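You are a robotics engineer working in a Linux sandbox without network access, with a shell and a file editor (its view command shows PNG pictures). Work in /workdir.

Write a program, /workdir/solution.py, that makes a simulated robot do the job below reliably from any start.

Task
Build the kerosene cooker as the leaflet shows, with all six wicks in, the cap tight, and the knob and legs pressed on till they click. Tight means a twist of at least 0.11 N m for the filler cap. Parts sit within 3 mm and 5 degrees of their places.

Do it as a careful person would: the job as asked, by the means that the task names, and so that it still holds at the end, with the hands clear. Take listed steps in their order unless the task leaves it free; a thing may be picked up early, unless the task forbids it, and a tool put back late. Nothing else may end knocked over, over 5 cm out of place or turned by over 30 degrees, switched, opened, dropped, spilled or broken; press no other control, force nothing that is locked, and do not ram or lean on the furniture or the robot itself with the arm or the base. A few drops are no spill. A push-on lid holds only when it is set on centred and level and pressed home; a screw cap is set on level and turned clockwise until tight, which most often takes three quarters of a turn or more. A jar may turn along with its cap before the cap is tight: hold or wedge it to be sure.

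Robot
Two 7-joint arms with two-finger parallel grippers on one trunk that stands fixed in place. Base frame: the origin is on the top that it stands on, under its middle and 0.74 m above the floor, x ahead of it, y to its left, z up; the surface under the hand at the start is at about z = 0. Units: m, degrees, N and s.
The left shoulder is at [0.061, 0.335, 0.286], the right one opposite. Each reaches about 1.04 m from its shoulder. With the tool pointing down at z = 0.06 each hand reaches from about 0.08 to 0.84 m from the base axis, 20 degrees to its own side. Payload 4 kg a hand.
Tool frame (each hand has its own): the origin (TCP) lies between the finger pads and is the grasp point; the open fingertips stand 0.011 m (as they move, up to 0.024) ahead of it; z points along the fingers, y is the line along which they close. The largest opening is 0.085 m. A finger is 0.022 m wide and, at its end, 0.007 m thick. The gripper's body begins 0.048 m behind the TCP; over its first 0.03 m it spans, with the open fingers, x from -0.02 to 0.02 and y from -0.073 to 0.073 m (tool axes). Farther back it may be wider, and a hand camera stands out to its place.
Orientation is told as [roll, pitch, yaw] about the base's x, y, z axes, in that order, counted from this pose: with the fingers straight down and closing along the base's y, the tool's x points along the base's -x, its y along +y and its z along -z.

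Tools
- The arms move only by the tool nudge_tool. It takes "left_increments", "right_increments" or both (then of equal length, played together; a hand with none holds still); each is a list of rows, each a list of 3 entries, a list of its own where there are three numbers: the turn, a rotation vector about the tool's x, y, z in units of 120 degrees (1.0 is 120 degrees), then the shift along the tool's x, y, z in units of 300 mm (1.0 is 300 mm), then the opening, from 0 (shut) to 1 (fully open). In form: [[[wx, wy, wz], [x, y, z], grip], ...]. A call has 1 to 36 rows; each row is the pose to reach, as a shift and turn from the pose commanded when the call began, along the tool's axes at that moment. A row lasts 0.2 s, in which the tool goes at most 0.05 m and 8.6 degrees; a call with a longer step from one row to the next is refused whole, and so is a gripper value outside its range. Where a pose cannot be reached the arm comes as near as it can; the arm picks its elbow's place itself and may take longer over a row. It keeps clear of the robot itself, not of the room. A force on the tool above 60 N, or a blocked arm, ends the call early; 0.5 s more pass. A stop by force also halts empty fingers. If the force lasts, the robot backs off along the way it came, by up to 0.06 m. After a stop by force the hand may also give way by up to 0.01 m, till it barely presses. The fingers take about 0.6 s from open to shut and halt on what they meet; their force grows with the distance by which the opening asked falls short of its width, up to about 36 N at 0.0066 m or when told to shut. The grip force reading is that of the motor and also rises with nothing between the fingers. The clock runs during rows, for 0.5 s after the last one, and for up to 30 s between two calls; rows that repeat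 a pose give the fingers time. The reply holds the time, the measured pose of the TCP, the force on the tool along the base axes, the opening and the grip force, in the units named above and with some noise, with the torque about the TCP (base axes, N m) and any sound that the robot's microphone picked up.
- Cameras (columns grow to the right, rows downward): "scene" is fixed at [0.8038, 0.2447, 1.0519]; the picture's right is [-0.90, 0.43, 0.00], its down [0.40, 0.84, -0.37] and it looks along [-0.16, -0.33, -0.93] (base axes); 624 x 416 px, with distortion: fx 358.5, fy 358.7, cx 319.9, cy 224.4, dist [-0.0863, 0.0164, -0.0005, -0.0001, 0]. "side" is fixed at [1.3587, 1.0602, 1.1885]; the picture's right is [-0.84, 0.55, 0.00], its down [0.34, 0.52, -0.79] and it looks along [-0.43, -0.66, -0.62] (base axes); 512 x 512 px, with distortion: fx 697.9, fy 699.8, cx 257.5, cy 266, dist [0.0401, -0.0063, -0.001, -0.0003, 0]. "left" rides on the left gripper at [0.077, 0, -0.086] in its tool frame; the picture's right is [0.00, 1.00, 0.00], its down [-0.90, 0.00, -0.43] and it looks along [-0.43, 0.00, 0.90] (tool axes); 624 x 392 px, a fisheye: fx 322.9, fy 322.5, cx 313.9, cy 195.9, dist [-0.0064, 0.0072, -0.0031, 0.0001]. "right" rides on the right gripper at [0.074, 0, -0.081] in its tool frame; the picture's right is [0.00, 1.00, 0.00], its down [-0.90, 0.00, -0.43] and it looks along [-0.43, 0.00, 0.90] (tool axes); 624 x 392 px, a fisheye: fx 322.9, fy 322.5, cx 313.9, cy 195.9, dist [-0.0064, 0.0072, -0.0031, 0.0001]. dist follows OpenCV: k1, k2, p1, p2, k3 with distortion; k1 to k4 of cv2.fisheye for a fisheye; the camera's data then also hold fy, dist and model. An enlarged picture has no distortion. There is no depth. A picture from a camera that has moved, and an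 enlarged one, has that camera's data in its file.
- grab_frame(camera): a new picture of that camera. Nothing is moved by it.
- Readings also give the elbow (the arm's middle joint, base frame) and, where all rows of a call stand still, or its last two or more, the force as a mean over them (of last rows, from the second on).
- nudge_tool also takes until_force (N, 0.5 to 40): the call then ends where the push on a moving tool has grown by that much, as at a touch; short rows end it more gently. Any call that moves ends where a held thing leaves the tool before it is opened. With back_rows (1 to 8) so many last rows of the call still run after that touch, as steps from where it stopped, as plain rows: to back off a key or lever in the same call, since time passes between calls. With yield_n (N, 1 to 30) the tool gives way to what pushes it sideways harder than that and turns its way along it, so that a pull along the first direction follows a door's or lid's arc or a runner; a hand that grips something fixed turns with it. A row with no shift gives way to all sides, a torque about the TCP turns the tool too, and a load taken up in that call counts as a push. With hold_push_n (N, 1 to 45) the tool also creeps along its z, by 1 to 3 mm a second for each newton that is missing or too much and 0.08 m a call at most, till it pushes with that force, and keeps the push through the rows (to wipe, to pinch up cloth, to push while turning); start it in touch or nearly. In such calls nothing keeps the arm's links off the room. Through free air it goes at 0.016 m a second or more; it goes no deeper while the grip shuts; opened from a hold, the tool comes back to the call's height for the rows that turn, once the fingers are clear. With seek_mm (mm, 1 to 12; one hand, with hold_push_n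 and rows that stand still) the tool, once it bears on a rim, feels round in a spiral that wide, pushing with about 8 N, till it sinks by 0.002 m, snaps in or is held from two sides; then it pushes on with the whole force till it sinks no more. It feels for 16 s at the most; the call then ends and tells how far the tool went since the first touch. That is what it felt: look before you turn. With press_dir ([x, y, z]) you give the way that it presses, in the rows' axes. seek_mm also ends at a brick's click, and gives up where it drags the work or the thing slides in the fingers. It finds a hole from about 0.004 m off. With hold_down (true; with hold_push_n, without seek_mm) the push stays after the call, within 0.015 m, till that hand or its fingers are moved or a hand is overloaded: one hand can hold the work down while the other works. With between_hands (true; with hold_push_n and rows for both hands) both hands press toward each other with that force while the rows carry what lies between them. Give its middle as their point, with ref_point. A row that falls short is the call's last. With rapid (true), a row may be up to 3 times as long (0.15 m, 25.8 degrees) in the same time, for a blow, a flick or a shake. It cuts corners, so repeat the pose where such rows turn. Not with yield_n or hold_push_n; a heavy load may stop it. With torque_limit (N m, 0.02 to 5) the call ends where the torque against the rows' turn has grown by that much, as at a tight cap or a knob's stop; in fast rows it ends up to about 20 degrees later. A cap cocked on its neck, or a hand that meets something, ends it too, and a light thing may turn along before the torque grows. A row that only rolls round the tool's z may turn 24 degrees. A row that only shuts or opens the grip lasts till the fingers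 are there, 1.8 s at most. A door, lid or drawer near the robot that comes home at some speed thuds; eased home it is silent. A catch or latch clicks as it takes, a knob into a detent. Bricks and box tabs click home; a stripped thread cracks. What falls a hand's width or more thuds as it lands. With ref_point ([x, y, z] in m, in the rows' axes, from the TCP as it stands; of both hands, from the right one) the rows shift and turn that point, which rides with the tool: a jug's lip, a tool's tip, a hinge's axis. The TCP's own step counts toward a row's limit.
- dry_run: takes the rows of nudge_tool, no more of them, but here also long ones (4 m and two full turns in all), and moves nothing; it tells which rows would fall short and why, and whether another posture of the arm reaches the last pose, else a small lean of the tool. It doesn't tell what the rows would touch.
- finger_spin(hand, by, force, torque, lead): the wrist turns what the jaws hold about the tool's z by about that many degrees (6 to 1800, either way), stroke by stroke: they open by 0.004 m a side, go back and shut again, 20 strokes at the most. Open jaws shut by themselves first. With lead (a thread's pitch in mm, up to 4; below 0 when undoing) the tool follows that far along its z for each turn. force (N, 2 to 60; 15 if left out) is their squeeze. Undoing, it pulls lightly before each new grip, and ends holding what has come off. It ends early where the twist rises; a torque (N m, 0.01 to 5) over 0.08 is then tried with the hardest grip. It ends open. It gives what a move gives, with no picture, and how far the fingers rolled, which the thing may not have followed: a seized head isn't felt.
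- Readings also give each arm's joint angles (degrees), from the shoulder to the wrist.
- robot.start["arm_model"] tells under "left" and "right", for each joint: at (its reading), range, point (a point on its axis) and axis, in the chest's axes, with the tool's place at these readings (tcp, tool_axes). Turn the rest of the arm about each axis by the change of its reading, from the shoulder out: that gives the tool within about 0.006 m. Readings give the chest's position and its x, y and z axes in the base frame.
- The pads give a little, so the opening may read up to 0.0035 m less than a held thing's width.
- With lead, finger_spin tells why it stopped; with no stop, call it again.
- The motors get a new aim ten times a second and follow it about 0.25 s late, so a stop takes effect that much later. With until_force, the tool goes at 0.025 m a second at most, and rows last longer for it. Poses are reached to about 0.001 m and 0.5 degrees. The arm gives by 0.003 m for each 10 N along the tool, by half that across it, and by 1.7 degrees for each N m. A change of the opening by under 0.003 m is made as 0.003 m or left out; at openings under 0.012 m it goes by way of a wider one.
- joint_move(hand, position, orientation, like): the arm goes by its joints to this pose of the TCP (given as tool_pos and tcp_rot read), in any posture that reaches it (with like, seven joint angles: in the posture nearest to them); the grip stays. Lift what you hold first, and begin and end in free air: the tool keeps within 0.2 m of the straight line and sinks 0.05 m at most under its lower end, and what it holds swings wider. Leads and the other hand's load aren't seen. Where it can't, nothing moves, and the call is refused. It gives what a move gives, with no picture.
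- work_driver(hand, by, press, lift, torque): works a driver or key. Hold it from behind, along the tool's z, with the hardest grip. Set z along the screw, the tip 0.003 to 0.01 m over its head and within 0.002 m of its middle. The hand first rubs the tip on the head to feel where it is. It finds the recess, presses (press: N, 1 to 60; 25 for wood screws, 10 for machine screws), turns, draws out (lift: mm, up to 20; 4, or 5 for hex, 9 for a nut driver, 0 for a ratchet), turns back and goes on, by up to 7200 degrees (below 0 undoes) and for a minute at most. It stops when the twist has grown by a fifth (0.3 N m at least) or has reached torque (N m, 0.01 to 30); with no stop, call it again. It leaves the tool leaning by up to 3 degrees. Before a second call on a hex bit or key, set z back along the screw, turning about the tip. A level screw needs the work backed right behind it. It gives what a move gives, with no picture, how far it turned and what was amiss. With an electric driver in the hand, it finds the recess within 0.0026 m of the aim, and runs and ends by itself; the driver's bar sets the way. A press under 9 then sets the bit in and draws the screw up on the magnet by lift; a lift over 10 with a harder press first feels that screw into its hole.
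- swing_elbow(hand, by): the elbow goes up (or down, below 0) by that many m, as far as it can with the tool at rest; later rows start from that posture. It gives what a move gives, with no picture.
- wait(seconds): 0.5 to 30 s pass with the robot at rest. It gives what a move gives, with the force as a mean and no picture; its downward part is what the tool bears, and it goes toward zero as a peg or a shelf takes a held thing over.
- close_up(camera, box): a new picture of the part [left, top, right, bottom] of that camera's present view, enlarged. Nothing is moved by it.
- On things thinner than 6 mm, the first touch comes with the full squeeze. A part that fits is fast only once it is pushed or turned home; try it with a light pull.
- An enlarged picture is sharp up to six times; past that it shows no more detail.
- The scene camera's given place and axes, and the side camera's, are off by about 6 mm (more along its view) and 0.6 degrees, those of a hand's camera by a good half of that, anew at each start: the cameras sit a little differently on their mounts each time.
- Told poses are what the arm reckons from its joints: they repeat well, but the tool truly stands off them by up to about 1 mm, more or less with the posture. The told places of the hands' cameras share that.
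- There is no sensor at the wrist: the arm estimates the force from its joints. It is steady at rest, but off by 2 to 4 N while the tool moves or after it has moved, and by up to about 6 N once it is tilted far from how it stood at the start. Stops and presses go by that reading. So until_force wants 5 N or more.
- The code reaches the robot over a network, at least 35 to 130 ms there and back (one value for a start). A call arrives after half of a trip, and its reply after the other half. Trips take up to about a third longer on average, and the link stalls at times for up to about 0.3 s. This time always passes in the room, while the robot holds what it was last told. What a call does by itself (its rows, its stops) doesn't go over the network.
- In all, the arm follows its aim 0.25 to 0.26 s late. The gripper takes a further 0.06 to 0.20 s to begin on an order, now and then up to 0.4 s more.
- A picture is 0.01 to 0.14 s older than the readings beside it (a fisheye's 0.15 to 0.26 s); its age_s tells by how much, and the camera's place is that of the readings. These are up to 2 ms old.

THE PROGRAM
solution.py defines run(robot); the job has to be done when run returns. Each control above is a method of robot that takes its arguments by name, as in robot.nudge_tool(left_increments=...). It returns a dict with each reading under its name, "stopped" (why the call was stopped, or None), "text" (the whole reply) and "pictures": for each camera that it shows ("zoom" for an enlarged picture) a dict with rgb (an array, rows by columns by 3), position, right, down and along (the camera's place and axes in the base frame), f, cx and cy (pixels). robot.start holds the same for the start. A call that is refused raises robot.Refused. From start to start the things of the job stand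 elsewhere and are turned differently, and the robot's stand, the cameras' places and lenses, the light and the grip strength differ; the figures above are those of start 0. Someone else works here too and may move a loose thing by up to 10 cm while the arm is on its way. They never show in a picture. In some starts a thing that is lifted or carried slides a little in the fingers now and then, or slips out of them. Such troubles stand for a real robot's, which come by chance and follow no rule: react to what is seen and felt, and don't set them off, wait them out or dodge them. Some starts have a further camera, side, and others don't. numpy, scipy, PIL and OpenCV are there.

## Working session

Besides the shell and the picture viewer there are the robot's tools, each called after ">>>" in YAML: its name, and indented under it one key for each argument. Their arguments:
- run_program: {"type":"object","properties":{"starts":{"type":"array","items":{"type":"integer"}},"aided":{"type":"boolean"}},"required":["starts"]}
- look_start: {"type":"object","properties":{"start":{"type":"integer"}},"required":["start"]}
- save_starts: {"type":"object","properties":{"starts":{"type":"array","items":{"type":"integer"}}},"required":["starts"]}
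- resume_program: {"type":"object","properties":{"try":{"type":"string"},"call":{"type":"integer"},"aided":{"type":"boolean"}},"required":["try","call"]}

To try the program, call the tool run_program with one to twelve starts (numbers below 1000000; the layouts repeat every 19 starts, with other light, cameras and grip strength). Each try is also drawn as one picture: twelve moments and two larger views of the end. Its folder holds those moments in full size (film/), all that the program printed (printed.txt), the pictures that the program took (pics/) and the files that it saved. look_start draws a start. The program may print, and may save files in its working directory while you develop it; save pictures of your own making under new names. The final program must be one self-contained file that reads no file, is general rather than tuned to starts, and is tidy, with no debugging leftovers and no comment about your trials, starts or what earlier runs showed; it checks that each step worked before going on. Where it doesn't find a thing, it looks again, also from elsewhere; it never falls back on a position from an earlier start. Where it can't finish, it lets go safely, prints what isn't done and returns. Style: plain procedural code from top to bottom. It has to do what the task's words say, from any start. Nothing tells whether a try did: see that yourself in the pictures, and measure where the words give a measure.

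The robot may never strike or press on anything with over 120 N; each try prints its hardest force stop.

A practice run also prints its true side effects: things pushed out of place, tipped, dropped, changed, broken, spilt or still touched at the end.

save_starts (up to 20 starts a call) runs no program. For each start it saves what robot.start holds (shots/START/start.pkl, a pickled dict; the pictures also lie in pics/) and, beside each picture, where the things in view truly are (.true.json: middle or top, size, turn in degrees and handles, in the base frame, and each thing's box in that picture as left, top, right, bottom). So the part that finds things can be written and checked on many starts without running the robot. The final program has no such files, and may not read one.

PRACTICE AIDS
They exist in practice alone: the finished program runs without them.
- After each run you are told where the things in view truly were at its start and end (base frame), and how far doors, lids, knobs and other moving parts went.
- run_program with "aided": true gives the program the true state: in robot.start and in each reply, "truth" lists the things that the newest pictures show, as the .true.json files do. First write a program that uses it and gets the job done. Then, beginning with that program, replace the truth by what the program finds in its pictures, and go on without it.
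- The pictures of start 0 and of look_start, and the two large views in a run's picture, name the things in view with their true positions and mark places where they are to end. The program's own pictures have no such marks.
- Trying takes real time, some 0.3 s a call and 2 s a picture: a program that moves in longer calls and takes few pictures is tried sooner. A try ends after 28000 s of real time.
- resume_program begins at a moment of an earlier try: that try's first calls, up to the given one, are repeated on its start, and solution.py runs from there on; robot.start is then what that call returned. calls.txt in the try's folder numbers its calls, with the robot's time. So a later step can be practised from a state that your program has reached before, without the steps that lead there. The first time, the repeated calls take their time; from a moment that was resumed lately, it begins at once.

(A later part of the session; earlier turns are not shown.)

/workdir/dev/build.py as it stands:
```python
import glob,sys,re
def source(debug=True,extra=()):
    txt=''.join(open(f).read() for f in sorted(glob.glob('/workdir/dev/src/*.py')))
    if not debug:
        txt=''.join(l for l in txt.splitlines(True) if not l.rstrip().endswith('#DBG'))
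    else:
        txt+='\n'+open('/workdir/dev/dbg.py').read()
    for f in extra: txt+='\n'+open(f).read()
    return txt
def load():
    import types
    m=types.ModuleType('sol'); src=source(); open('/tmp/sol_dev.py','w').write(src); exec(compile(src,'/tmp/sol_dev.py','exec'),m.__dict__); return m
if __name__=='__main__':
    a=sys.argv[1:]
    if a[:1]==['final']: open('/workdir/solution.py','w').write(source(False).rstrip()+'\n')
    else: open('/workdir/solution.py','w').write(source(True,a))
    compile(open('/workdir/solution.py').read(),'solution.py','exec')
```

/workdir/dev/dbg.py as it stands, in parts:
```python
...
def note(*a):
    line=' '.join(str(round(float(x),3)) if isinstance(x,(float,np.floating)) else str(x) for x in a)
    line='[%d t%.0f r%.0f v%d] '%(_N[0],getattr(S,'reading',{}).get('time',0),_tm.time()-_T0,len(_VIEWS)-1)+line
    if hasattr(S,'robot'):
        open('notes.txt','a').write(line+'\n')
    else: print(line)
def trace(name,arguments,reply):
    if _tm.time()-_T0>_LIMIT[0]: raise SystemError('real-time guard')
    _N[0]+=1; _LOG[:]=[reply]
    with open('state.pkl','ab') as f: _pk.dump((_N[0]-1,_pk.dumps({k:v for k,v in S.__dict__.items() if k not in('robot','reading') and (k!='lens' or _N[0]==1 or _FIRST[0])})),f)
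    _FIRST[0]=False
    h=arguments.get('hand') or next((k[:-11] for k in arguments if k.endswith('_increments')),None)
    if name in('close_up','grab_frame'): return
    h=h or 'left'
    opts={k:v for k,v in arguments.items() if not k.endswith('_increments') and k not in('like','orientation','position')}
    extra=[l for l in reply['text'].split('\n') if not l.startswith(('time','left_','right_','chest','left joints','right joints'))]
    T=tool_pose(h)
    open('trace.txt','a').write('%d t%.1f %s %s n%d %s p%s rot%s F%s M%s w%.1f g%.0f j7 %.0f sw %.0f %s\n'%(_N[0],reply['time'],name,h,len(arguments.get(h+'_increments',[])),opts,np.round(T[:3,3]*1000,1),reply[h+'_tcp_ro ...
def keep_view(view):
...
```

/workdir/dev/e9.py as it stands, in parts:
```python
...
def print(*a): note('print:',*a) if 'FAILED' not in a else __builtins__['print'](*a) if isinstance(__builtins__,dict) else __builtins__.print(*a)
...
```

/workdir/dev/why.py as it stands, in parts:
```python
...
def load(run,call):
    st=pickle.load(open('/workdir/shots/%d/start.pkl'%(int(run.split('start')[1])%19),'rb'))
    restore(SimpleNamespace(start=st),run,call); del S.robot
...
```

```bash
cd /workdir; for f in runs/01[1-9]_*/notes.txt runs/02[0-4]_*/notes.txt; do grep -H -B3 -A4 "\] dropped" $f | grep "gripped\|dropped\|examine\|find" | cut -c6-150 | sed 's/notes.txt//'; done | head -80
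```

```text
011_start3/-[85 t190 r302 v27] gripped 25.9 25.1 [ 0.5  0.4 -0.1]
011_start3/-[92 t202 r333 v29] find tank 0.682 [571.0 -91.1 -0.1] tilt 0.0 hd -57 yaw -17.2
011_start3/:[93 t208 r338 v29] dropped cap [652.0 -116.4 83.0] tilt 0.3 hd -16 yaw -167.1
011_start3/-[97 t214 r350 v31] find cap 0.674 [653.1 -116.6 55.1] tilt 0.0 hd -47 yaw -0.1
011_start3/-[101 t224 r364 v33] examine cap 0.443 0.276 [652.3 -115.4 55.6] tilt 0.2 hd 12 yaw -0.1
011_start3/-[176 t374 r599 v69] gripped 25.5 24.6 [ 0.2 -0.   0.5]
011_start3/-[181 t384 r625 v71] find tank 0.709 [604.9 -107.6 -0.3] tilt 0.0 hd 84 yaw -25.9
011_start3/:[182 t389 r634 v71] dropped cap [681.3 -145.0 83.4] tilt 0.1 hd -90 yaw 124.1
014_start9/-[198 t463 r794 v53] gripped 48.8 35.9 [ 0.3 -0.5  0.2]
014_start9/:[199 t464 r796 v53] dropped small sleeve [631.2 -426.5 38.9] tilt 0.2 hd -164 yaw 158.8
014_start9/-[203 t470 r810 v55] find small sleeve 0.838 [630.7 -427.4 9.0] tilt 0.1 hd -48 yaw 0.0
014_start9/-[207 t479 r826 v57] examine small sleeve 0.613 0.638 [630.8 -427.4 8.8] tilt 0.0 hd 29 yaw -0.0
018_start11/-[174 t403 r685 v49] gripped 4.0 33.8 [ 0.6 -0.1 -0.6]
018_start11/:[175 t404 r688 v49] dropped wide sleeve [530.2 -168.4 39.6] tilt 0.1 hd 163 yaw -71.1
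018_start11/-[179 t410 r701 v51] find wide sleeve 0.85 [532.4 -169.1 9.1] tilt 0.0 hd -123 yaw -0.0
018_start11/-[183 t417 r711 v53] examine wide sleeve 0.606 0.651 [532.7 -168.7 8.8] tilt 0.6 hd -100 yaw -0.0
018_start11/-[216 t475 r813 v62] gripped 4.0 33.6 [ 0.6 -0.3 -0.1]
018_start11/:[218 t479 r822 v62] dropped shield [571.0 -158.5 132.8] tilt 0.6 hd 146 yaw -164.0
018_start11/-[222 t484 r835 v64] find shield 0.867 [566.4 -202.8 8.9] tilt 0.1 hd -83 yaw -0.0
018_start11/-[226 t492 r848 v66] examine shield 0.776 0.677 [567.1 -203.8 8.6] tilt 0.2 hd 62 yaw -0.0
018_start11/-[231 t501 r862 v67] gripped 3.2 32.8 [-0.2  0.3 -0.2]
018_start11/:[232 t503 r864 v67] dropped shield [567.9 -203.2 40.0] tilt 0.2 hd -161 yaw -163.1
018_start11/-[236 t508 r873 v69] find shield 0.886 [566.2 -202.4 8.5] tilt 0.4 hd 121 yaw -0.0
018_start11/-[240 t515 r885 v71] examine shield 0.886 0.756 [565.9 -201.7 8.7] tilt 0.3 hd -62 yaw -0.0
018_start15/-[190 t426 r727 v54] gripped 3.4 25.3 [ 0.4  0.4 -0.2]
018_start15/:[192 t429 r732 v54] dropped wide sleeve [533.4 -163.7 131.1] tilt 0.3 hd 119 yaw 45.4
018_start15/-[196 t434 r742 v56] find wide sleeve 0.755 [538.3 -200.7 9.0] tilt 0.1 hd 102 yaw 0.0
018_start15/-[200 t442 r756 v58] examine wide sleeve 0.508 0.543 [537.9 -200.2 9.3] tilt 0.0 hd -121 yaw 0.0
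019_start3/-[160 t396 r796 v45] gripped 48.5 25.3 [-0.2  0.2  0.2]
019_start3/:[161 t398 r799 v45] dropped small sleeve [660.2 -417.2 39.4] tilt 0.1 hd 119 yaw -179.3
019_start3/-[165 t404 r813 v47] find small sleeve 0.815 [660.8 -418.9 9.0] tilt 0.1 hd -149 yaw -0.0
019_start3/-[169 t412 r829 v49] examine small sleeve 0.709 0.774 [659.8 -418.8 9.4] tilt 0.0 hd -26 yaw -0.0
019_start3/-[265 t594 r1175 v74] gripped 11.8 24.8 [-0.3  0.  -0.2]
019_start3/:[267 t598 r1182 v74] dropped leg 3 [512.3 -278.6 52.4] tilt 0.2 hd 130 yaw 164.9
019_start3/-[271 t604 r1198 v76] find leg 3 0.262 [422.2 -331.1 15.0] tilt 90.0 hd 90 yaw -89.6
019_start3/-[276 t621 r1226 v78] examine leg 3 0.219 0.32 [419.2 -327.8 15.0] tilt 90.0 hd 90 yaw 90.3
019_start3/-[276 t621 r1226 v78] find leg 3 0.197 [460.6 -366.0 15.0] tilt 90.0 hd 60 yaw 60.2
019_start6/-[154 t391 r756 v45] gripped 7.4 27.3 [-0.   0.3  0.5]
019_start6/:[156 t395 r765 v45] dropped wick 4 [519.0 124.8 79.8] tilt 0.3 hd 100 yaw -171.1
019_start6/-[160 t400 r781 v47] find wick 4 0.721 [540.0 161.3 9.0] tilt 0.1 hd -80 yaw -0.0
019_start6/-[164 t411 r801 v49] examine wick 4 0.703 0.592 [540.1 161.9 9.1] tilt 0.2 hd -153 yaw -0.0
019_start7/-[37 t107 r209 v13] gripped 22.8 39.9 [ 0.3 -0.9  0.9]
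019_start7/:[39 t112 r221 v13] dropped knob [502.1 42.2 88.8] tilt 0.3 hd -178 yaw -146.5
019_start7/-[43 t118 r236 v15] find knob 0.804 [520.0 75.6 0.0] tilt 0.1 hd 109 yaw -0.1
019_start7/-[47 t126 r252 v17] examine knob 0.816 0.674 [519.8 74.8 -0.1] tilt 0.3 hd 30 yaw 0.2
020_start0/-[105 t306 r614 v29] gripped 7.5 35.7 [-0.3  0.1 -0.1]
020_start0/:[109 t315 r630 v29] dropped wick 3 [628.5 -85.2 125.6] tilt 0.2 hd -1 yaw 159.8
020_start0/-[114 t327 r659 v31] find wick 3 0.564 [634.4 -38.8 67.5] tilt 0.1 hd -121 yaw 0.0
020_start0/-[118 t343 r683 v33] examine wick 3 0.407 0.751 [633.3 -40.2 67.5] tilt 0.4 hd -51 yaw -0.0
020_start0/-[138 t378 r740 v38] gripped 7.5 35.4 [0.1 0.3 0.2]
020_start0/:[142 t386 r750 v38] dropped wick 4 [647.1 14.4 143.5] tilt 0.6 hd 33 yaw 162.8
020_start0/-[146 t390 r762 v40] find wick 4 0.664 [662.4 103.5 0.5] tilt 18.2 hd -118 yaw 67.2
020_start0/-[150 t401 r780 v42] examine wick 4 0.623 0.688 [656.4 92.6 -0.1] tilt 0.1 hd 169 yaw 0.0
020_start0/-[169 t432 r826 v47] gripped 7.5 35.8 [ 0.7 -0.2  0.5]
020_start0/:[173 t438 r834 v47] dropped wick 5 [654.6 179.2 81.3] tilt 0.1 hd 135 yaw 117.9
020_start0/-[177 t443 r847 v49] find wick 5 0.574 [672.4 288.3 9.0] tilt 0.0 hd 168 yaw -0.0
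020_start0/-[181 t453 r862 v51] examine wick 5 0.637 0.749 [673.4 289.9 9.0] tilt 0.2 hd 137 yaw 0.0
020_start0/-[258 t588 r1129 v72] gripped 3.5 32.6 [0.1 0.  0. ]
020_start0/:[262 t596 r1145 v72] dropped shield [598.1 -175.1 206.6] tilt 0.3 hd -79 yaw 155.1
020_start0/-[266 t601 r1161 v74] find shield 0.965 [573.6 -258.8 9.1] tilt 0.2 hd -80 yaw 0.0
020_start0/-[270 t610 r1176 v76] examine shield 0.92 0.869 [574.2 -259.4 9.5] tilt 0.3 hd -71 yaw -0.0
020_start0/-[309 t684 r1326 v85] gripped 12.0 35.5 [-0.  -0.  -0.1]
020_start0/:[313 t692 r1338 v85] dropped leg 2 [566.8 -230.4 107.6] tilt 0.3 hd 162 yaw -160.7
020_start0/-[317 t698 r1354 v87] find leg 2 0.607 [517.3 -281.6 15.0] tilt 90.0 hd 27 yaw -153.5
020_start0/-[321 t707 r1371 v89] examine leg 2 0.634 0.518 [625.8 -228.1 15.0] tilt 90.0 hd -153 yaw -152.6
020_start0/-[346 t760 r1475 v94] gripped 12.0 36.4 [0.3 0.1 0.2]
020_start0/:[350 t770 r1491 v94] dropped leg 3 [593.6 23.5 144.5] tilt 0.4 hd -35 yaw -96.3
020_start0/-[355 t782 r1516 v96] find leg 3 0.649 [485.4 118.3 6.0] tilt 90.0 hd -27 yaw 152.9
020_start0/-[359 t793 r1535 v98] examine leg 3 0.636 0.531 [595.7 64.0 5.9] tilt 89.9 hd 152 yaw 152.5
020_start0/-[369 t822 r1583 v101] gripped 6.0 34.7 [0.3 0.  1. ]
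020_start0/:[373 t830 r1599 v101] dropped ring [605.7 -59.8 232.4] tilt 0.2 hd -54 yaw 159.2
020_start0/-[377 t836 r1630 v103] find ring 0.528 [602.6 -38.5 155.3] tilt 7.1 hd 86 yaw 47.9
020_start0/-[381 t862 r1671 v105] examine ring 0.697 0.758 [601.6 -37.4 155.1] tilt 6.8 hd 86 yaw 168.1
020_start10/-[42 t126 r233 v16] gripped 22.7 30.8 [0.1 0.4 0.1]
020_start10/:[46 t133 r248 v16] dropped knob [496.3 288.3 79.9] tilt 90.0 hd 0 yaw -84.3
020_start10/-[50 t140 r263 v18] find knob 0.624 [519.2 279.5 20.5] tilt 90.1 hd -179 yaw 1.0
020_start10/-[54 t150 r278 v20] examine knob 0.584 0.572 [501.7 279.5 20.4] tilt 89.7 hd 0 yaw 0.0
020_start10/-[187 t463 r843 v55] gripped 7.5 31.4 [0.5 0.7 0.3]
020_start10/:[191 t471 r852 v55] dropped wick 5 [533.2 119.0 160.5] tilt 0.2 hd 80 yaw 88.6
020_start10/-[195 t476 r869 v57] find wick 5 0.616 [559.8 150.7 4.0] tilt 90.0 hd 89 yaw -90.6
```

```bash
cd /workdir; for f in runs/01[0-9]_*/trace.txt runs/02[0-4]_*/trace.txt; do grep -H -B3 "left the tool" $f | sed 's/trace.txt//' | awk '{print $1,$2,$3,$5,$6,$7,$8,$9,$10}' | cut -c6-120; done | head -90
```

```text
010_start3/-195 t447.0 nudge_tool n2 {} p[ 658.6 -416.7 71.7]
010_start3/-196 t448.1 nudge_tool n2 {} p[ 658.4 -417.5 71.5]
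010_start3/-197 t454.5 nudge_tool n5 {} p[ 659.2 -418.6 74.2]
010_start3/:198 t456.2 nudge_tool n5 {} p[ 659.8 -420.9 97.6]
010_start8/-206 t431.4 nudge_tool n2 {} p[ 572.6 -255.8 93.4]
010_start8/-207 t433.4 nudge_tool n5 {} p[ 572.6 -255.9 93.6]
010_start8/-208 t435.0 nudge_tool n5 {} p[ 572.5 -255.6 128.5]
010_start8/:209 t437.7 nudge_tool n16 {} p[ 565.9 -109.2 232.1]
011_start3/-87 t198.0 nudge_tool n26 {} p[615.5 -73.8 113.3] rot[0.3,
011_start3/-88 t199.0 nudge_tool n2 {} p[615. -75.4 112.8] rot[-0.1,
011_start3/-89 t200.1 nudge_tool n2 {} p[610.5 -75.1 109.3] rot[0.6,
011_start3/:91 t202.2 nudge_tool n14 {} p[610.2 -75.1 240.8] rot[0.5,
     
011_start3/-176 t374.4 nudge_tool n4 {} p[ 650.7 -113.5 82.2]
011_start3/-177 t375.9 nudge_tool n4 {} p[ 649.1 -112.7 109.8]
011_start3/-178 t382.1 nudge_tool n23 {} p[ 653.5 -116.7 112.4]
011_start3/:180 t384.2 nudge_tool n14 {} p[ 645.4 -122.7 221.4]
014_start9/-196 t457.5 nudge_tool n1 {} p[ 631.8 -425.9 120.8]
014_start9/-197 t460.7 nudge_tool n13 {'until_force': 10} p[ 632.1 -426.9
014_start9/-198 t462.6 nudge_tool n4 {} p[ 632.2 -426.9 76.4]
014_start9/:199 t463.8 nudge_tool n4 {} p[ 631.4 -426.7 106.1]
018_start11/-172 t397.7 nudge_tool n1 {} p[ 544. -209.4 138.3]
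018_start11/-173 t401.0 nudge_tool n13 {'until_force': 10} p[ 544.8 -210.
018_start11/-174 t402.7 nudge_tool n4 {} p[ 544.8 -210. 92.9]
018_start11/:175 t404.2 nudge_tool n4 {} p[ 544.9 -210.3 123.3]
     
018_start11/-215 t473.3 nudge_tool n13 {'until_force': 10} p[ 494.3 -366.7
018_start11/-216 t474.9 nudge_tool n4 {} p[ 494.3 -366.6 117.2]
018_start11/-217 t476.2 nudge_tool n4 {} p[ 494.4 -366.6 147.3]
018_start11/:218 t479.2 nudge_tool n19 {} p[ 514.3 -173.9 240.5]
     
018_start11/-229 t496.4 nudge_tool n1 {} p[ 511.2 -220.8 162.4]
018_start11/-230 t499.5 nudge_tool n13 {'until_force': 10} p[ 511. -220.4
018_start11/-231 t501.3 nudge_tool n4 {} p[ 511. -220.3 117.1]
018_start11/:232 t502.8 nudge_tool n4 {} p[ 511.6 -220. 147.9]
018_start15/-189 t424.3 nudge_tool n13 {'until_force': 10} p[ 565.7 -186.7
018_start15/-190 t426.0 nudge_tool n4 {} p[ 565.7 -186.6 93.5]
018_start15/-191 t427.4 nudge_tool n4 {} p[ 565.8 -186.6 123.4]
018_start15/:192 t429.3 nudge_tool n13 {} p[ 564. -132.1 215.1]
019_start3/-158 t391.5 nudge_tool n1 {} p[ 660.6 -417. 119.2]
019_start3/-159 t394.8 nudge_tool n13 {'until_force': 10} p[ 660.2 -417.2
019_start3/-160 t396.4 nudge_tool n4 {} p[ 660.3 -417.2 74.6]
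019_start3/:161 t397.8 nudge_tool n4 {} p[ 660. -417.2 104.5]
     
019_start3/-264 t592.4 nudge_tool n13 {'until_force': 10} p[ 446.3 -419.5
019_start3/-265 t594.0 nudge_tool n4 {} p[ 445.9 -419.1 113.1]
019_start3/-266 t595.4 nudge_tool n4 {} p[ 446.6 -419.5 143.
019_start3/:267 t597.8 nudge_tool n20 {} p[ 511.9 -277.6 156.6]
019_start6/-153 t389.9 nudge_tool n10 {'until_force': 10} p[625. 298.9 58.4]
019_start6/-154 t391.4 nudge_tool n4 {} p[625. 298.9 58.9] rot[-0.1,
019_start6/-155 t392.8 nudge_tool n4 {} p[625. 298.9 89.6] rot[-0.1,
019_start6/:156 t395.4 nudge_tool n20 {} p[519.1 124.9 129.7] rot[0.1,
019_start7/-36 t105.2 nudge_tool n7 {'until_force': 10} p[635.6 349.1 36.2]
019_start7/-37 t106.8 nudge_tool n4 {} p[635.6 349.2 36.3] rot[0.0,
019_start7/-38 t108.3 nudge_tool n4 {} p[635.9 349.7 66.5] rot[0.0,
019_start7/:39 t111.8 nudge_tool n17 {} p[501.4 41.8 116.3] rot[0.1,
021_start19/-188 t449.1 nudge_tool n2 {} p[561.2 -41.1 226.1] rot[-0.2,
021_start19/-191 t450.9 nudge_tool n2 {} p[560.6 -41.7 217.6] rot[-0.3,
021_start19/-192 t452.9 nudge_tool n25 {'until_force': 10} p[562.1 -41.8 201.1]
021_start19/:193 t456.4 nudge_tool n20 {} p[560.8 -40.1 157.9] rot[-0.4,
021_start21/-211 t527.4 nudge_tool n9 {'until_force': 10} p[661.7 215.6 58.1]
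021_start21/-212 t529.2 nudge_tool n4 {} p[661.6 216. 58.5] rot[-0.3,
021_start21/-213 t530.6 nudge_tool n4 {} p[661.2 215.7 89.1] rot[-0.3,
021_start21/:214 t533.0 nudge_tool n17 {} p[585.5 94.7 132.5] rot[-0.1,
     
021_start21/-299 t694.8 nudge_tool n13 {'until_force': 10} p[ 530.3 -339.2
021_start21/-300 t696.4 nudge_tool n4 {} p[ 530.3 -339.2 117.2]
021_start21/-301 t697.8 nudge_tool n4 {} p[ 530.2 -339. 147.9]
021_start21/:302 t700.6 nudge_tool n19 {} p[ 495.1 -198.7 250.8]
     
021_start21/-385 t861.7 nudge_tool n8 {'until_force': 10} p[491.8 292. 41.2]
021_start21/-386 t863.5 nudge_tool n4 {} p[491.7 292. 41.1] rot[0.1,
021_start21/-387 t864.9 nudge_tool n4 {} p[490.9 291.8 71.6] rot[0.1,
021_start21/:388 t866.9 nudge_tool n17 {} p[490.4 287.5 189.3] rot[0.0,
022_start29/-280 t664.8 nudge_tool n13 {'until_force': 10} p[ 395.3 -242.7
022_start29/-281 t666.6 nudge_tool n4 {} p[ 395.5 -242.7 112.9]
022_start29/-282 t668.0 nudge_tool n4 {} p[ 395.5 -242.2 142.5]
022_start29/:283 t670.7 nudge_tool n23 {} p[ 444.4 -133.5 167.5]
022_start34/-215 t512.6 nudge_tool n13 {'until_force': 10} p[ 534.6 -331.2
022_start34/-216 t514.4 nudge_tool n4 {} p[ 534.6 -331.1 117.4]
022_start34/-217 t515.7 nudge_tool n4 {} p[ 534.1 -331.5 147.1]
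022_start34/:218 t518.0 nudge_tool n18 {} p[ 510. -199.2 199.
022_start35/-67 t198.6 nudge_tool n7 {'until_force': 10} p[ 358.8 -380.4
022_start35/-68 t200.3 nudge_tool n4 {} p[ 358.7 -380.3 36.2]
022_start35/-69 t201.7 nudge_tool n4 {} p[ 358.5 -380.6 66.2]
022_start35/:70 t206.4 nudge_tool n25 {} p[ 434.6 -159.8 142.5]
022_start36/-241 t599.6 nudge_tool n13 {'until_force': 10} p[ 663.8 -413.
022_start36/-242 t601.4 nudge_tool n4 {} p[ 663.8 -413.1 64.7]
022_start36/-243 t602.8 nudge_tool n4 {} p[ 664. -413.7 94.7]
022_start36/:244 t605.4 nudge_tool n24 {} p[ 620.9 -300.5 190.
```

```bash
cd /workdir; ls shots/9 shots/9/pics; python3 - <<'EOF'
import json,glob
d=json.load(open(glob.glob('/workdir/shots/9/pics/*scene.true.json')[0]))
print(json.dumps(d)[:1500])
import collections
rows=collections.defaultdict(list)
for n in range(19):
    seen={}
    for f in glob.glob('/workdir/shots/%d/pics/*.true.json'%n):
        d=json.load(open(f)); d=d if isinstance(d,list) else d.get('things',d.get('truth'))
        for t in d: seen[t['name']]=t
    print(n,' | '.join('%s z%.0f %s'%(k.split()[-2][:4]+k.split()[-1][:4] if ' ' in k else k,1000*(t.get('middle') or t.get('top'))[2],[round(1000*x) for x in t['size']]) for k,t in sorted(seen.items()) if k not in('wick','cooker leg','cooker tank')))
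EOF
```

```text
shots/9:
pics
start.pkl

shots/9/pics:
000_left.json
000_left.png
000_left.true.json
000_right.json
000_right.png
000_right.true.json
000_scene.json
000_scene.png
000_scene.true.json
000_side.json
000_side.png
000_side.true.json
{"time_s": 0.0, "things": [{"name": "cooker tank", "centre": [0.476, -0.005, 0.044], "size": [0.21, 0.21, 0.087], "yaw": 98.0, "tilt": 0, "foot_top_z": [0.0, 0.087], "box": [275, 175, 353, 253]}, {"name": "wick", "centre": [0.619, 0.194, 0.029], "size": [0.008, 0.008, 0.04], "yaw": 83.0, "tilt": 0, "foot_top_z": [0.009, 0.049]}, {"name": "wick", "centre": [0.623, 0.234, 0.029], "size": [0.008, 0.008, 0.04], "yaw": 83.0, "tilt": 0, "foot_top_z": [0.009, 0.049]}, {"name": "wick", "centre": [0.628, 0.274, 0.029], "size": [0.008, 0.008, 0.04], "yaw": 83.0, "tilt": 0, "foot_top_z": [0.009, 0.049]}, {"name": "wick", "centre": [0.633, 0.314, 0.029], "size": [0.008, 0.008, 0.04], "yaw": 83.0, "tilt": 0, "foot_top_z": [0.009, 0.049]}, {"name": "wick", "centre": [0.637, 0.353, 0.029], "size": [0.008, 0.008, 0.04], "yaw": 83.0, "tilt": 0, "foot_top_z": [0.009, 0.049]}, {"name": "wick", "centre": [0.642, 0.393, 0.029], "size": [0.008, 0.008, 0.04], "yaw": 83.0, "tilt": 0, "foot_top_z": [0.009, 0.049]}, {"name": "small flame sleeve", "centre": [0.632, -0.427, 0.042], "size": [0.049, 0.049, 0.065], "yaw": -148.0, "tilt": 0, "foot_top_z": [0.009, 0.074], "box": [150, 279, 176, 305]}, {"name": "wide flame sleeve", "centre": [0.502, -0.241, 0.047], "size": [0.093, 0.093, 0.075], "yaw": 94.0, "tilt": 0, "foot_top_z": [0.009, 0.084], "box": [209, 212, 248, 254]}, {"name": "heat shield", "centre": [0.506, -0.389, 0.059], "size": [0.12, 0.12, 0.1], "yaw": 94.0, "tilt": 0, "foot_top_z": [0.009, 0.Traceback (most recent call last):
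  File "<stdin>", line 11, in <module>
  File "<stdin>", line 11, in <genexpr>
TypeError: 'NoneType' object is not subscriptable
```

```bash
cd /workdir; python3 - <<'EOF'
import json,glob
names=['filler cap','wick knob','small flame sleeve','wide flame sleeve','heat shield','flame spreader','pan ring']
print('   '+''.join('%-19s'%n[:17] for n in names))
for n in range(19):
    seen={}
    for f in glob.glob('/workdir/shots/%d/pics/*.true.json'%n):
        for t in json.load(open(f))['things']: seen[t['name']]=t
    print('%2d '%n+''.join('%-19s'%('t%3.0f z%2.0f y%4.0f'%(seen[k]['tilt'],seen[k]['foot_top_z'][0]*1000,seen[k]['yaw']) if k in seen else '-') for k in names))
EOF
```

```text
   filler cap         wick knob          small flame sleev  wide flame sleeve  heat shield        flame spreader     pan ring           
 0 t  0 z 9 y-152     t  0 z 9 y-119     t  0 z 9 y 123     t  0 z 9 y  89     t  0 z 9 y  78     t  0 z 9 y  89     t  0 z 9 y 174     
 1 t  0 z 9 y  51     t  0 z 9 y-124     t  0 z 9 y  29     t  0 z 9 y 112     t  0 z 9 y 123     t 28 z-10 y   8    t  0 z 9 y 144     
 2 t 29 z-3 y-132     t 90 z-2 y   0     t 16 z-1 y -45     t  0 z 9 y  83     t  0 z 9 y -89     t  0 z 9 y  64     t  0 z 9 y  91     
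 3 t  0 z 9 y-111     t  0 z 9 y-150     t  0 z 9 y  12     t  0 z 9 y  90     t  0 z 9 y  90     t  0 z 9 y -77     t  0 z 9 y 113     
 4 t 28 z-2 y 155     t  0 z 9 y  17     t 18 z-2 y-111     t  0 z 9 y 160     t  0 z 9 y-173     t  0 z 9 y   8     t  0 z 9 y -46     
 5 t  0 z 9 y 124     t  0 z 9 y 135     t  0 z 9 y 108     t  0 z 9 y  88     t  0 z 9 y 107     t 22 z-4 y  -3     t  0 z 9 y  14     
 6 t  0 z 9 y  70     t 90 z-2 y   4     t  0 z 9 y 107     t  0 z 9 y  -9     t  0 z 9 y  91     t  0 z 9 y  77     t  0 z 9 y -79     
 7 t  0 z 9 y-149     t  0 z 9 y-168     t 13 z-2 y  59     t  0 z 9 y -92     t  0 z 9 y-168     t  0 z 9 y -98     t  0 z 9 y-101     
 8 t  0 z 9 y-165     t  0 z 9 y-146     t  0 z 9 y-104     t  0 z 9 y  91     t  0 z 9 y-167     t  0 z 9 y  34     t  0 z 9 y  53     
 9 t180 z 0 y 151     t  0 z 9 y-138     t  0 z 9 y-148     t  0 z 9 y  94     t  0 z 9 y  94     t  0 z 9 y-140     t  0 z 9 y-146     
10 t  0 z 9 y-137     t 90 z-2 y  88     t  0 z 9 y  82     t  0 z 9 y  82     t  0 z 9 y  82     t  0 z 9 y-176     t  0 z 9 y-161     
11 t  0 z 9 y-102     t 28 z-2 y 162     t  0 z 9 y -24     t  0 z 9 y-103     t  0 z 9 y  71     t  0 z 9 y  56     t  0 z 9 y 104     
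12 t  0 z 9 y -40     t  0 z 9 y -15     t  0 z 9 y 162     t  0 z 9 y  91     t  7 z 0 y  90     t  0 z 9 y 126     t  0 z 9 y 118     
13 t  0 z 9 y-164     t 90 z-2 y 175     t  0 z 9 y   3     t  0 z 9 y -61     t  0 z 9 y  90     t 22 z-8 y-130     t  0 z 9 y  84     
14 t  0 z 9 y -63     t 90 z-2 y -87     t  0 z 9 y -87     t  0 z 9 y-158     t  0 z 9 y  94     t  0 z 9 y  -6     t  0 z 9 y  92     
15 t 30 z-2 y 168     t  0 z 9 y-131     t  0 z 9 y 118     t  0 z 9 y-126     t  0 z 9 y  94     t 26 z-7 y 170     t  0 z 9 y-101     
16 t 30 z-3 y-130     t  0 z 0 y -14     t  0 z 9 y  94     t  0 z 9 y   4     t  0 z 9 y -83     t  0 z 9 y  94     t  0 z 9 y-148     
17 t180 z 0 y -66     t  0 z 9 y 150     t 90 z-3 y-169     t  0 z 9 y  -5     t  0 z 9 y  97     t  0 z 9 y-138     t  0 z 9 y  87     
18 t  0 z 9 y-117     t  0 z 9 y 102     t 90 z-9 y 179     t  0 z 9 y  88     t  0 z 9 y  88     t  0 z 9 y-153     t  0 z 9 y -88     
```

```bash
cd /workdir/dev; cat t40.py; echo ------; cat t41.py; echo ------; cat tools_truth.py ../tools_truth.py 2>/dev/null
```

```text
import sys,time; from why import *
import why
def fake_take(name,plan): S.log.append('aside(tilt %d lean %d %s cost %.1f)'%(tilt_of(plan.goal),plan.grip.lean,plan.hand[0],plan.cost)); S.things[name]=(S.things[name][0],plan.goal)
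M.take=fake_take; M.put_down=lambda *a: None
def solve(name):
    job=[j for j in STEPS if j.name==name][0]; S.log=[]
    for _ in range(5):
        T=S.things[job.name][1]; plan=plan_mount(job,T)
        if plan: S.log.append('mount(lean %d %s cost %.1f)'%(plan.grip.lean,plan.hand[0],plan.cost)); return True
        try: M.set_aside(job.name,lambda T: plan_mount(job,T))
        except Trouble as e: return False
    return False
if sys.argv[0].endswith('t40.py'):
  for a in sys.argv[1:]:
    run,name=a.split(':'); name=name.replace('_',' ')
    call=[int(l[1:].split()[0]) for l in open('/workdir/runs/'+run+'/notes.txt') if 'FAILED '+name in l][0]
    load(run,call); t=time.time(); print(a,solve(name),S.log,'%.0fs'%(time.time()-t),flush=True)
------
# random lying rods: how many have a plan?
import sys,time; from t40 import *
import rnd
M.take=fake_take
def case(seed,kind):
    rng=np.random.default_rng(seed+777); n=rnd.layout(seed)
    jobs=[j for j in STEPS if j.kind==kind]; job=jobs[rng.integers(len(jobs))]
    for j in STEPS[:STEPS.index(job)]: S.things[j.name]=(j.kind,seat_of(j))
    a,b=S.things[job.name][1][:3,3],seat_of(job)[:3,3]; f=SHAPES[kind]
    for _ in range(1000):
        c=a+(b-a)*rng.random()**1.5; c[:2]+=rng.normal(0,{'leg':.07,'wick':.02,'small sleeve':.05,'wide sleeve':.05,'shield':.05}.get(kind,.03),2); c[2]=0
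        yaw=rng.uniform(0,360); T=shifted(stance_at(kind,yaw,90),c)
        ends=apply(T,[(0,0,z) for z in np.linspace(0,f.height,13)]); fl=floor_under(ends,f.radius*.5)
        if fl.max()>.056: continue
        if fl.max()!=fl.min():
            if fl[6]!=fl.max() or fl[5]!=fl.max() or fl[7]!=fl.max(): continue
        T=shifted(T,UP*(fl.max()+f.radius))
        cl=obstacles([job.name]); loc=apply(inverse(T),cl)
        if ((np.hypot(loc[:,0],loc[:,1])<f.radius+.001)&(loc[:,2]>-.002)&(loc[:,2]<f.height+.002)&(cl[:,2]>fl.max()+.001)).any(): continue
        if apply(inverse(S.things['leaflet'][1]),ends)[:,0].min()<f.radius: continue
        if overlap(kind,T,others_than(job.name))>0: continue
        break
    S.things[job.name]=(kind,T); return job,T
if sys.argv[0].endswith('t41.py'):
  kind=sys.argv[1].replace('_',' '); ok=0; direct=0; seeds=range(int(sys.argv[2]),int(sys.argv[3])) if sys.argv[2]!='-' else list(map(int,sys.argv[3:]))
  for seed in seeds:
    job,T=case(seed,kind); t=time.time(); r=solve(job.name); ok+=r; direct+=r and len(S.log)==1
    if not r or sys.argv[2]=='-':
        cl=[(np.linalg.norm(apply(U,SURFACES[k])[:,None]-apply(T,[(0,0,z) for z in np.linspace(0,SHAPES[kind].height,9)]),axis=2).min()/MM,nm) for nm,(k,U) in S.things.items() if nm!=job.name]
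        print(seed,job.name,r,fmt(T)[:-10],[(round(d),nm) for d,nm in sorted(cl)[:3]],S.log,'%.0fs'%(time.time()-t),flush=True)
  print(kind,'ok',ok,'direct',direct,'of',len(seeds))
------
import json,glob,pickle
def truth(s):
    out=[]
    for f in glob.glob(f'/workdir/shots/{s}/pics/*.true.json'):
        for t in json.load(open(f))['things']:
            if not any(o['name']==t['name'] and o['centre']==t['centre'] for o in out): out.append(t)
    return out
```

```bash
cd /workdir/dev; cat rnd.py why.py; ls t*.py | tr '\n' ' '
```

```text
import build,sys,time,glob,pickle; M=sys.modules["why"].M if "why" in sys.modules else build.load(); globals().update(M.__dict__)
M.note=lambda *a: None
NOM={'small sleeve':('right',110,-95),'wide sleeve':('right',-10,85),'shield':('right',-15,-75),'spreader':('right',120,10),'cap':('right',130,105),'ring':('left',-45,-30),'knob':('left',50,120)}
def layout(seed):
    rng=np.random.default_rng(seed)
    n=rng.choice([0,1,2,4,5,9,11,13,15,16,17,18])
    st=pickle.load(open('/workdir/shots/%s/start.pkl'%n,'rb')); set_up(SimpleNamespace(start=st)); del S.robot
    th=pickle.load(open('/workdir/dev/things_%s.pkl'%n,'rb'))
    G=np.eye(4)
    if n!=1 and rng.random()<.3:
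        c=pose((0.45,0,0)); G=c@turn_z(rng.uniform(-35,35))@inverse(c)
    th={k:(kind,G@T) for k,(kind,T) in th.items() if k not in NOM}
    th['tank']=('tank',th['tank'][1]@turn_z(rng.uniform(0,360)))
    S.things=th
    fr={}
    for h,row,sg in (('right','leg',1),('left','wick',-1)):
        B=th[h+' board'][1]; c=np.mean([T[:3,3] for k,(kind,T) in th.items() if kind==row],axis=0)
        fr[h]=max((B@turn_z(a) for a in (0,180)),key=lambda U:-sg*apply(inverse(U),c)[0])
    for k in ('shield','wide sleeve','ring','small sleeve','spreader','cap','knob'):
        h,x,y=NOM[k]; f=SHAPES[k]
        for _ in range(500):
            d=rng.normal(0,18,2)
            if rng.random()<.4: d+=polar(rng.uniform(30,250 if f.radius<.02 else 110),rng.uniform(0,360))
            p=np.array([x,y])+d
            if p[0]>175 or abs(p[1])>195 or p[0]<-165: continue
            out=np.abs(p)-(150,140); ax=int(out[1]>out[0]); o=out[ax]; foot={'spreader':20.5,'ring':77}.get(k,f.radius*1000)
            E=fr[h]@pose((*p*MM,0))@turn_z([0 if p[0]>0 else 180,90 if p[1]>0 else -90][ax])
            u=rng.random(); lie=pose(UP*f.radius)@turn_z(rng.uniform(0,360))@turn_y(90)@pose(-UP*f.height/2)
            if o<0: T=E@pose(UP*.009)@turn_z(rng.uniform(0,360))
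            elif k in('cap','knob','small sleeve') and o>np.hypot(f.radius,f.height/2)*1000*.9 and u<.7: T=E@(lie if u<.5 or k=='small sleeve' else end_for_end(k,np.eye(4)))
            elif o>f.radius*1000: T=E@turn_z(rng.uniform(0,360))
            elif o<foot*.6 and k!='ring':
                a=np.degrees(np.arcsin(9/(foot+o)))*(1.0 if k!='spreader' else 1.1); T=E@turn_y(a); T=shifted(T,-UP*apply(T,SURFACES[k])[:,2].min())
            else: continue
            mine=apply(T,SURFACES[k]); cl=obstacles(); cl=cl[cl[:,2]>.0095]
            if any(np.linalg.norm((T-U)[:2,3])<max(SHAPES[kk].radius,f.radius) for kk,U in th.values() if kk not in('board','leaflet')): continue
            if np.linalg.norm(mine[::3,None,:2]-cl[::2,:2],axis=2).min()<.010: continue
            if min(np.linalg.norm(T[:2,3]-S.shoulder[hh][:2]) for hh in HANDS)>.83: continue
            th[k]=(k,T); break
        else: return layout(seed+100000)
    return n
def fake_take(name,plan): S.log.append('%s:aside(%d)'%(name,tilt_of(plan.goal))); S.things[name]=(S.things[name][0],plan.goal)
M.take=fake_take; M.put_down=lambda *a: None
def trial(seed):
    n=layout(seed); S.log=[]; bad=[]; t=time.time()
    for job in STEPS:
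        for _ in range(5):
            T=S.things[job.name][1]; plan=plan_mount(job,T)
            if plan: break
            try: M.set_aside(job.name,lambda T: plan_mount(job,T))
            except Trouble as e: bad.append('%s %s'%(job.name,fmt(T)[:-10])); break
        else: bad.append(job.name+' loop')
        S.things[job.name]=(job.kind,seat_of(job))
    return n,bad,S.log,time.time()-t
if sys.argv[0].endswith('rnd.py'):
    for seed in (range(int(sys.argv[1]),int(sys.argv[2])) if sys.argv[1]!='-' else map(int,sys.argv[2:])):
        n,bad,log,t=trial(seed); print(seed,'base',n,'BAD' if bad else 'ok',bad,log,'%.0fs'%t,flush=True)
import build,sys,time,pickle,collections; M=build.load(); globals().update(M.__dict__)
M.note=lambda *a: None
def load(run,call):
    st=pickle.load(open('/workdir/shots/%d/start.pkl'%(int(run.split('start')[1])%19),'rb'))
    restore(SimpleNamespace(start=st),run,call); del S.robot
def reasons(hand,tools,width,cloud,above):
    c=collections.Counter()
    for T in tools:
        if abs(T[2,1])>=.2 or T[2,2]>=-.45: continue
        j=posture(hand,T)
        if j is None or posture(hand,shifted(T,UP*above)) is None: c['reach']+=1; continue
        gap,floor=hand_clearance(T,width,cloud)
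        if floor<.8*MM: c['floor%.0f'%(floor/MM)]+=1
        elif gap<1.2*MM: c['gap']+=1
        elif arm_clearance(hand,j,cloud)<.015: c['arm']+=1
        elif lift_needed(T,hand_boxes(width),cloud[cloud[:,2]>T[2,3]-.01],.7*MM)>0: c['over']+=1
        else: c['OK']+=1
    return dict(c)
def why(name):
    kind,T=S.things[name]; cloud=obstacles([name]); job=[j for j in STEPS if j.name==name][0]
    print(name,fmt(T),'tank',fmt(S.things['tank'][1]))
    ends=[T,end_for_end(kind,T)] if kind=='wick' else [T]
    starts=[level_sideways(kind,e)@s for e in ends for s in spins_of(kind)]
    for g in GRIPS[kind]:
        out=[]
        for h in HANDS:
            p=reasons(h,[s@g.tool for s in starts],min(g.thickness+.007,OPEN),cloud,HOVER)
            if p: out.append('%s pick %s place %s'%(h[0],p,reasons(h,[seat_of(job)@s@g.tool for s in spins_of(kind)],g.release,cloud,hover_height(job))))
        if out: print('  lean',g.lean,g.mounts,' | '.join(out))
if sys.argv[0].endswith('why.py'):
    import re
    for a in sys.argv[1:]:
        run,name=a.split(':'); name=name.replace('_',' ')
        call=[int(l[1:].split()[0]) for l in open('/workdir/runs/'+run+'/notes.txt') if 'FAILED '+name in l][0]
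        load(run,call); why(name)
t1.py t10.py t11.py t12.py t13.py t14.py t15.py t16.py t17.py t18.py t19.py t2.py t20.py t21.py t22.py t23.py t24.py t25.py t26.py t27.py t28.py t29.py t3.py t30.py t31.py t32.py t33.py t34.py t35.py t36.py t4.py t40.py t41.py t42.py t43.py t44.py t45.py t46.py t47.py t5.py t50.py t51.py t52.py t53.py t54.py t55.py t56.py t57.py t58.py t59.py t6.py t60.py t7.py t8.py t9.py 
```

```bash
cd /workdir/dev; export OMP_NUM_THREADS=1 OPENBLAS_NUM_THREADS=1; (timeout 420 python3 rnd.py 1000 1100 > /tmp/r1.txt 2>&1 &  (for k in cap knob wick leg; do timeout 105 python3 t41.py $k 0 60; done > /tmp/r2.txt 2>&1) ; wait); grep -c ok /tmp/r1.txt; grep BAD /tmp/r1.txt | cut -c1-200; cut -c1-200 /tmp/r2.txt
```

```text
50
1021 base 2 BAD ['cap [793.4 9.0 12.8] tilt 90.0 hd -110'] [] 5s
1051 base 1 BAD ['small sleeve [849.4 -180.8 8.9] tilt 0.0 hd 12'] [] 8s
0 cap False [554.1 -148.9 13.1] tilt 90.0 hd -13 [(20, 'right board'), (64, 'tank'), (97, 'spreader')] [] 5s
2 cap False [633.1 -32.9 22.1] tilt 90.0 hd -41 [(15, 'right board'), (51, 'wide sleeve'), (78, 'tank')] [] 4s
4 cap False [529.7 -238.4 22.1] tilt 90.0 hd 9 [(16, 'wide sleeve'), (43, 'right board'), (59, 'shield')] [] 7s
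2 knob False [426.4 166.7 11.5] tilt 90.0 hd 169 [(14, 'tank'), (52, 'left board'), (70, 'ring')] [] 6s
9 knob False [549.6 88.1 11.5] tilt 90.0 hd - [(12, 'tank'), (85, 'left board'), (111, 'ring')] [] 6s
11 leg 2 False [576.4 -92.3 6.0] tilt 90.0 hd 173 [(10, 'tank'), (34, 'right board'), (59, 'leg 1')] [] 5s
28 leg 1 False [395.2 -521.1 6.0] tilt 90.0 hd 9 [(15, 'right board'), (38, 'leg holder 1'), (38, 'leg holder 2')] [] 2s
```

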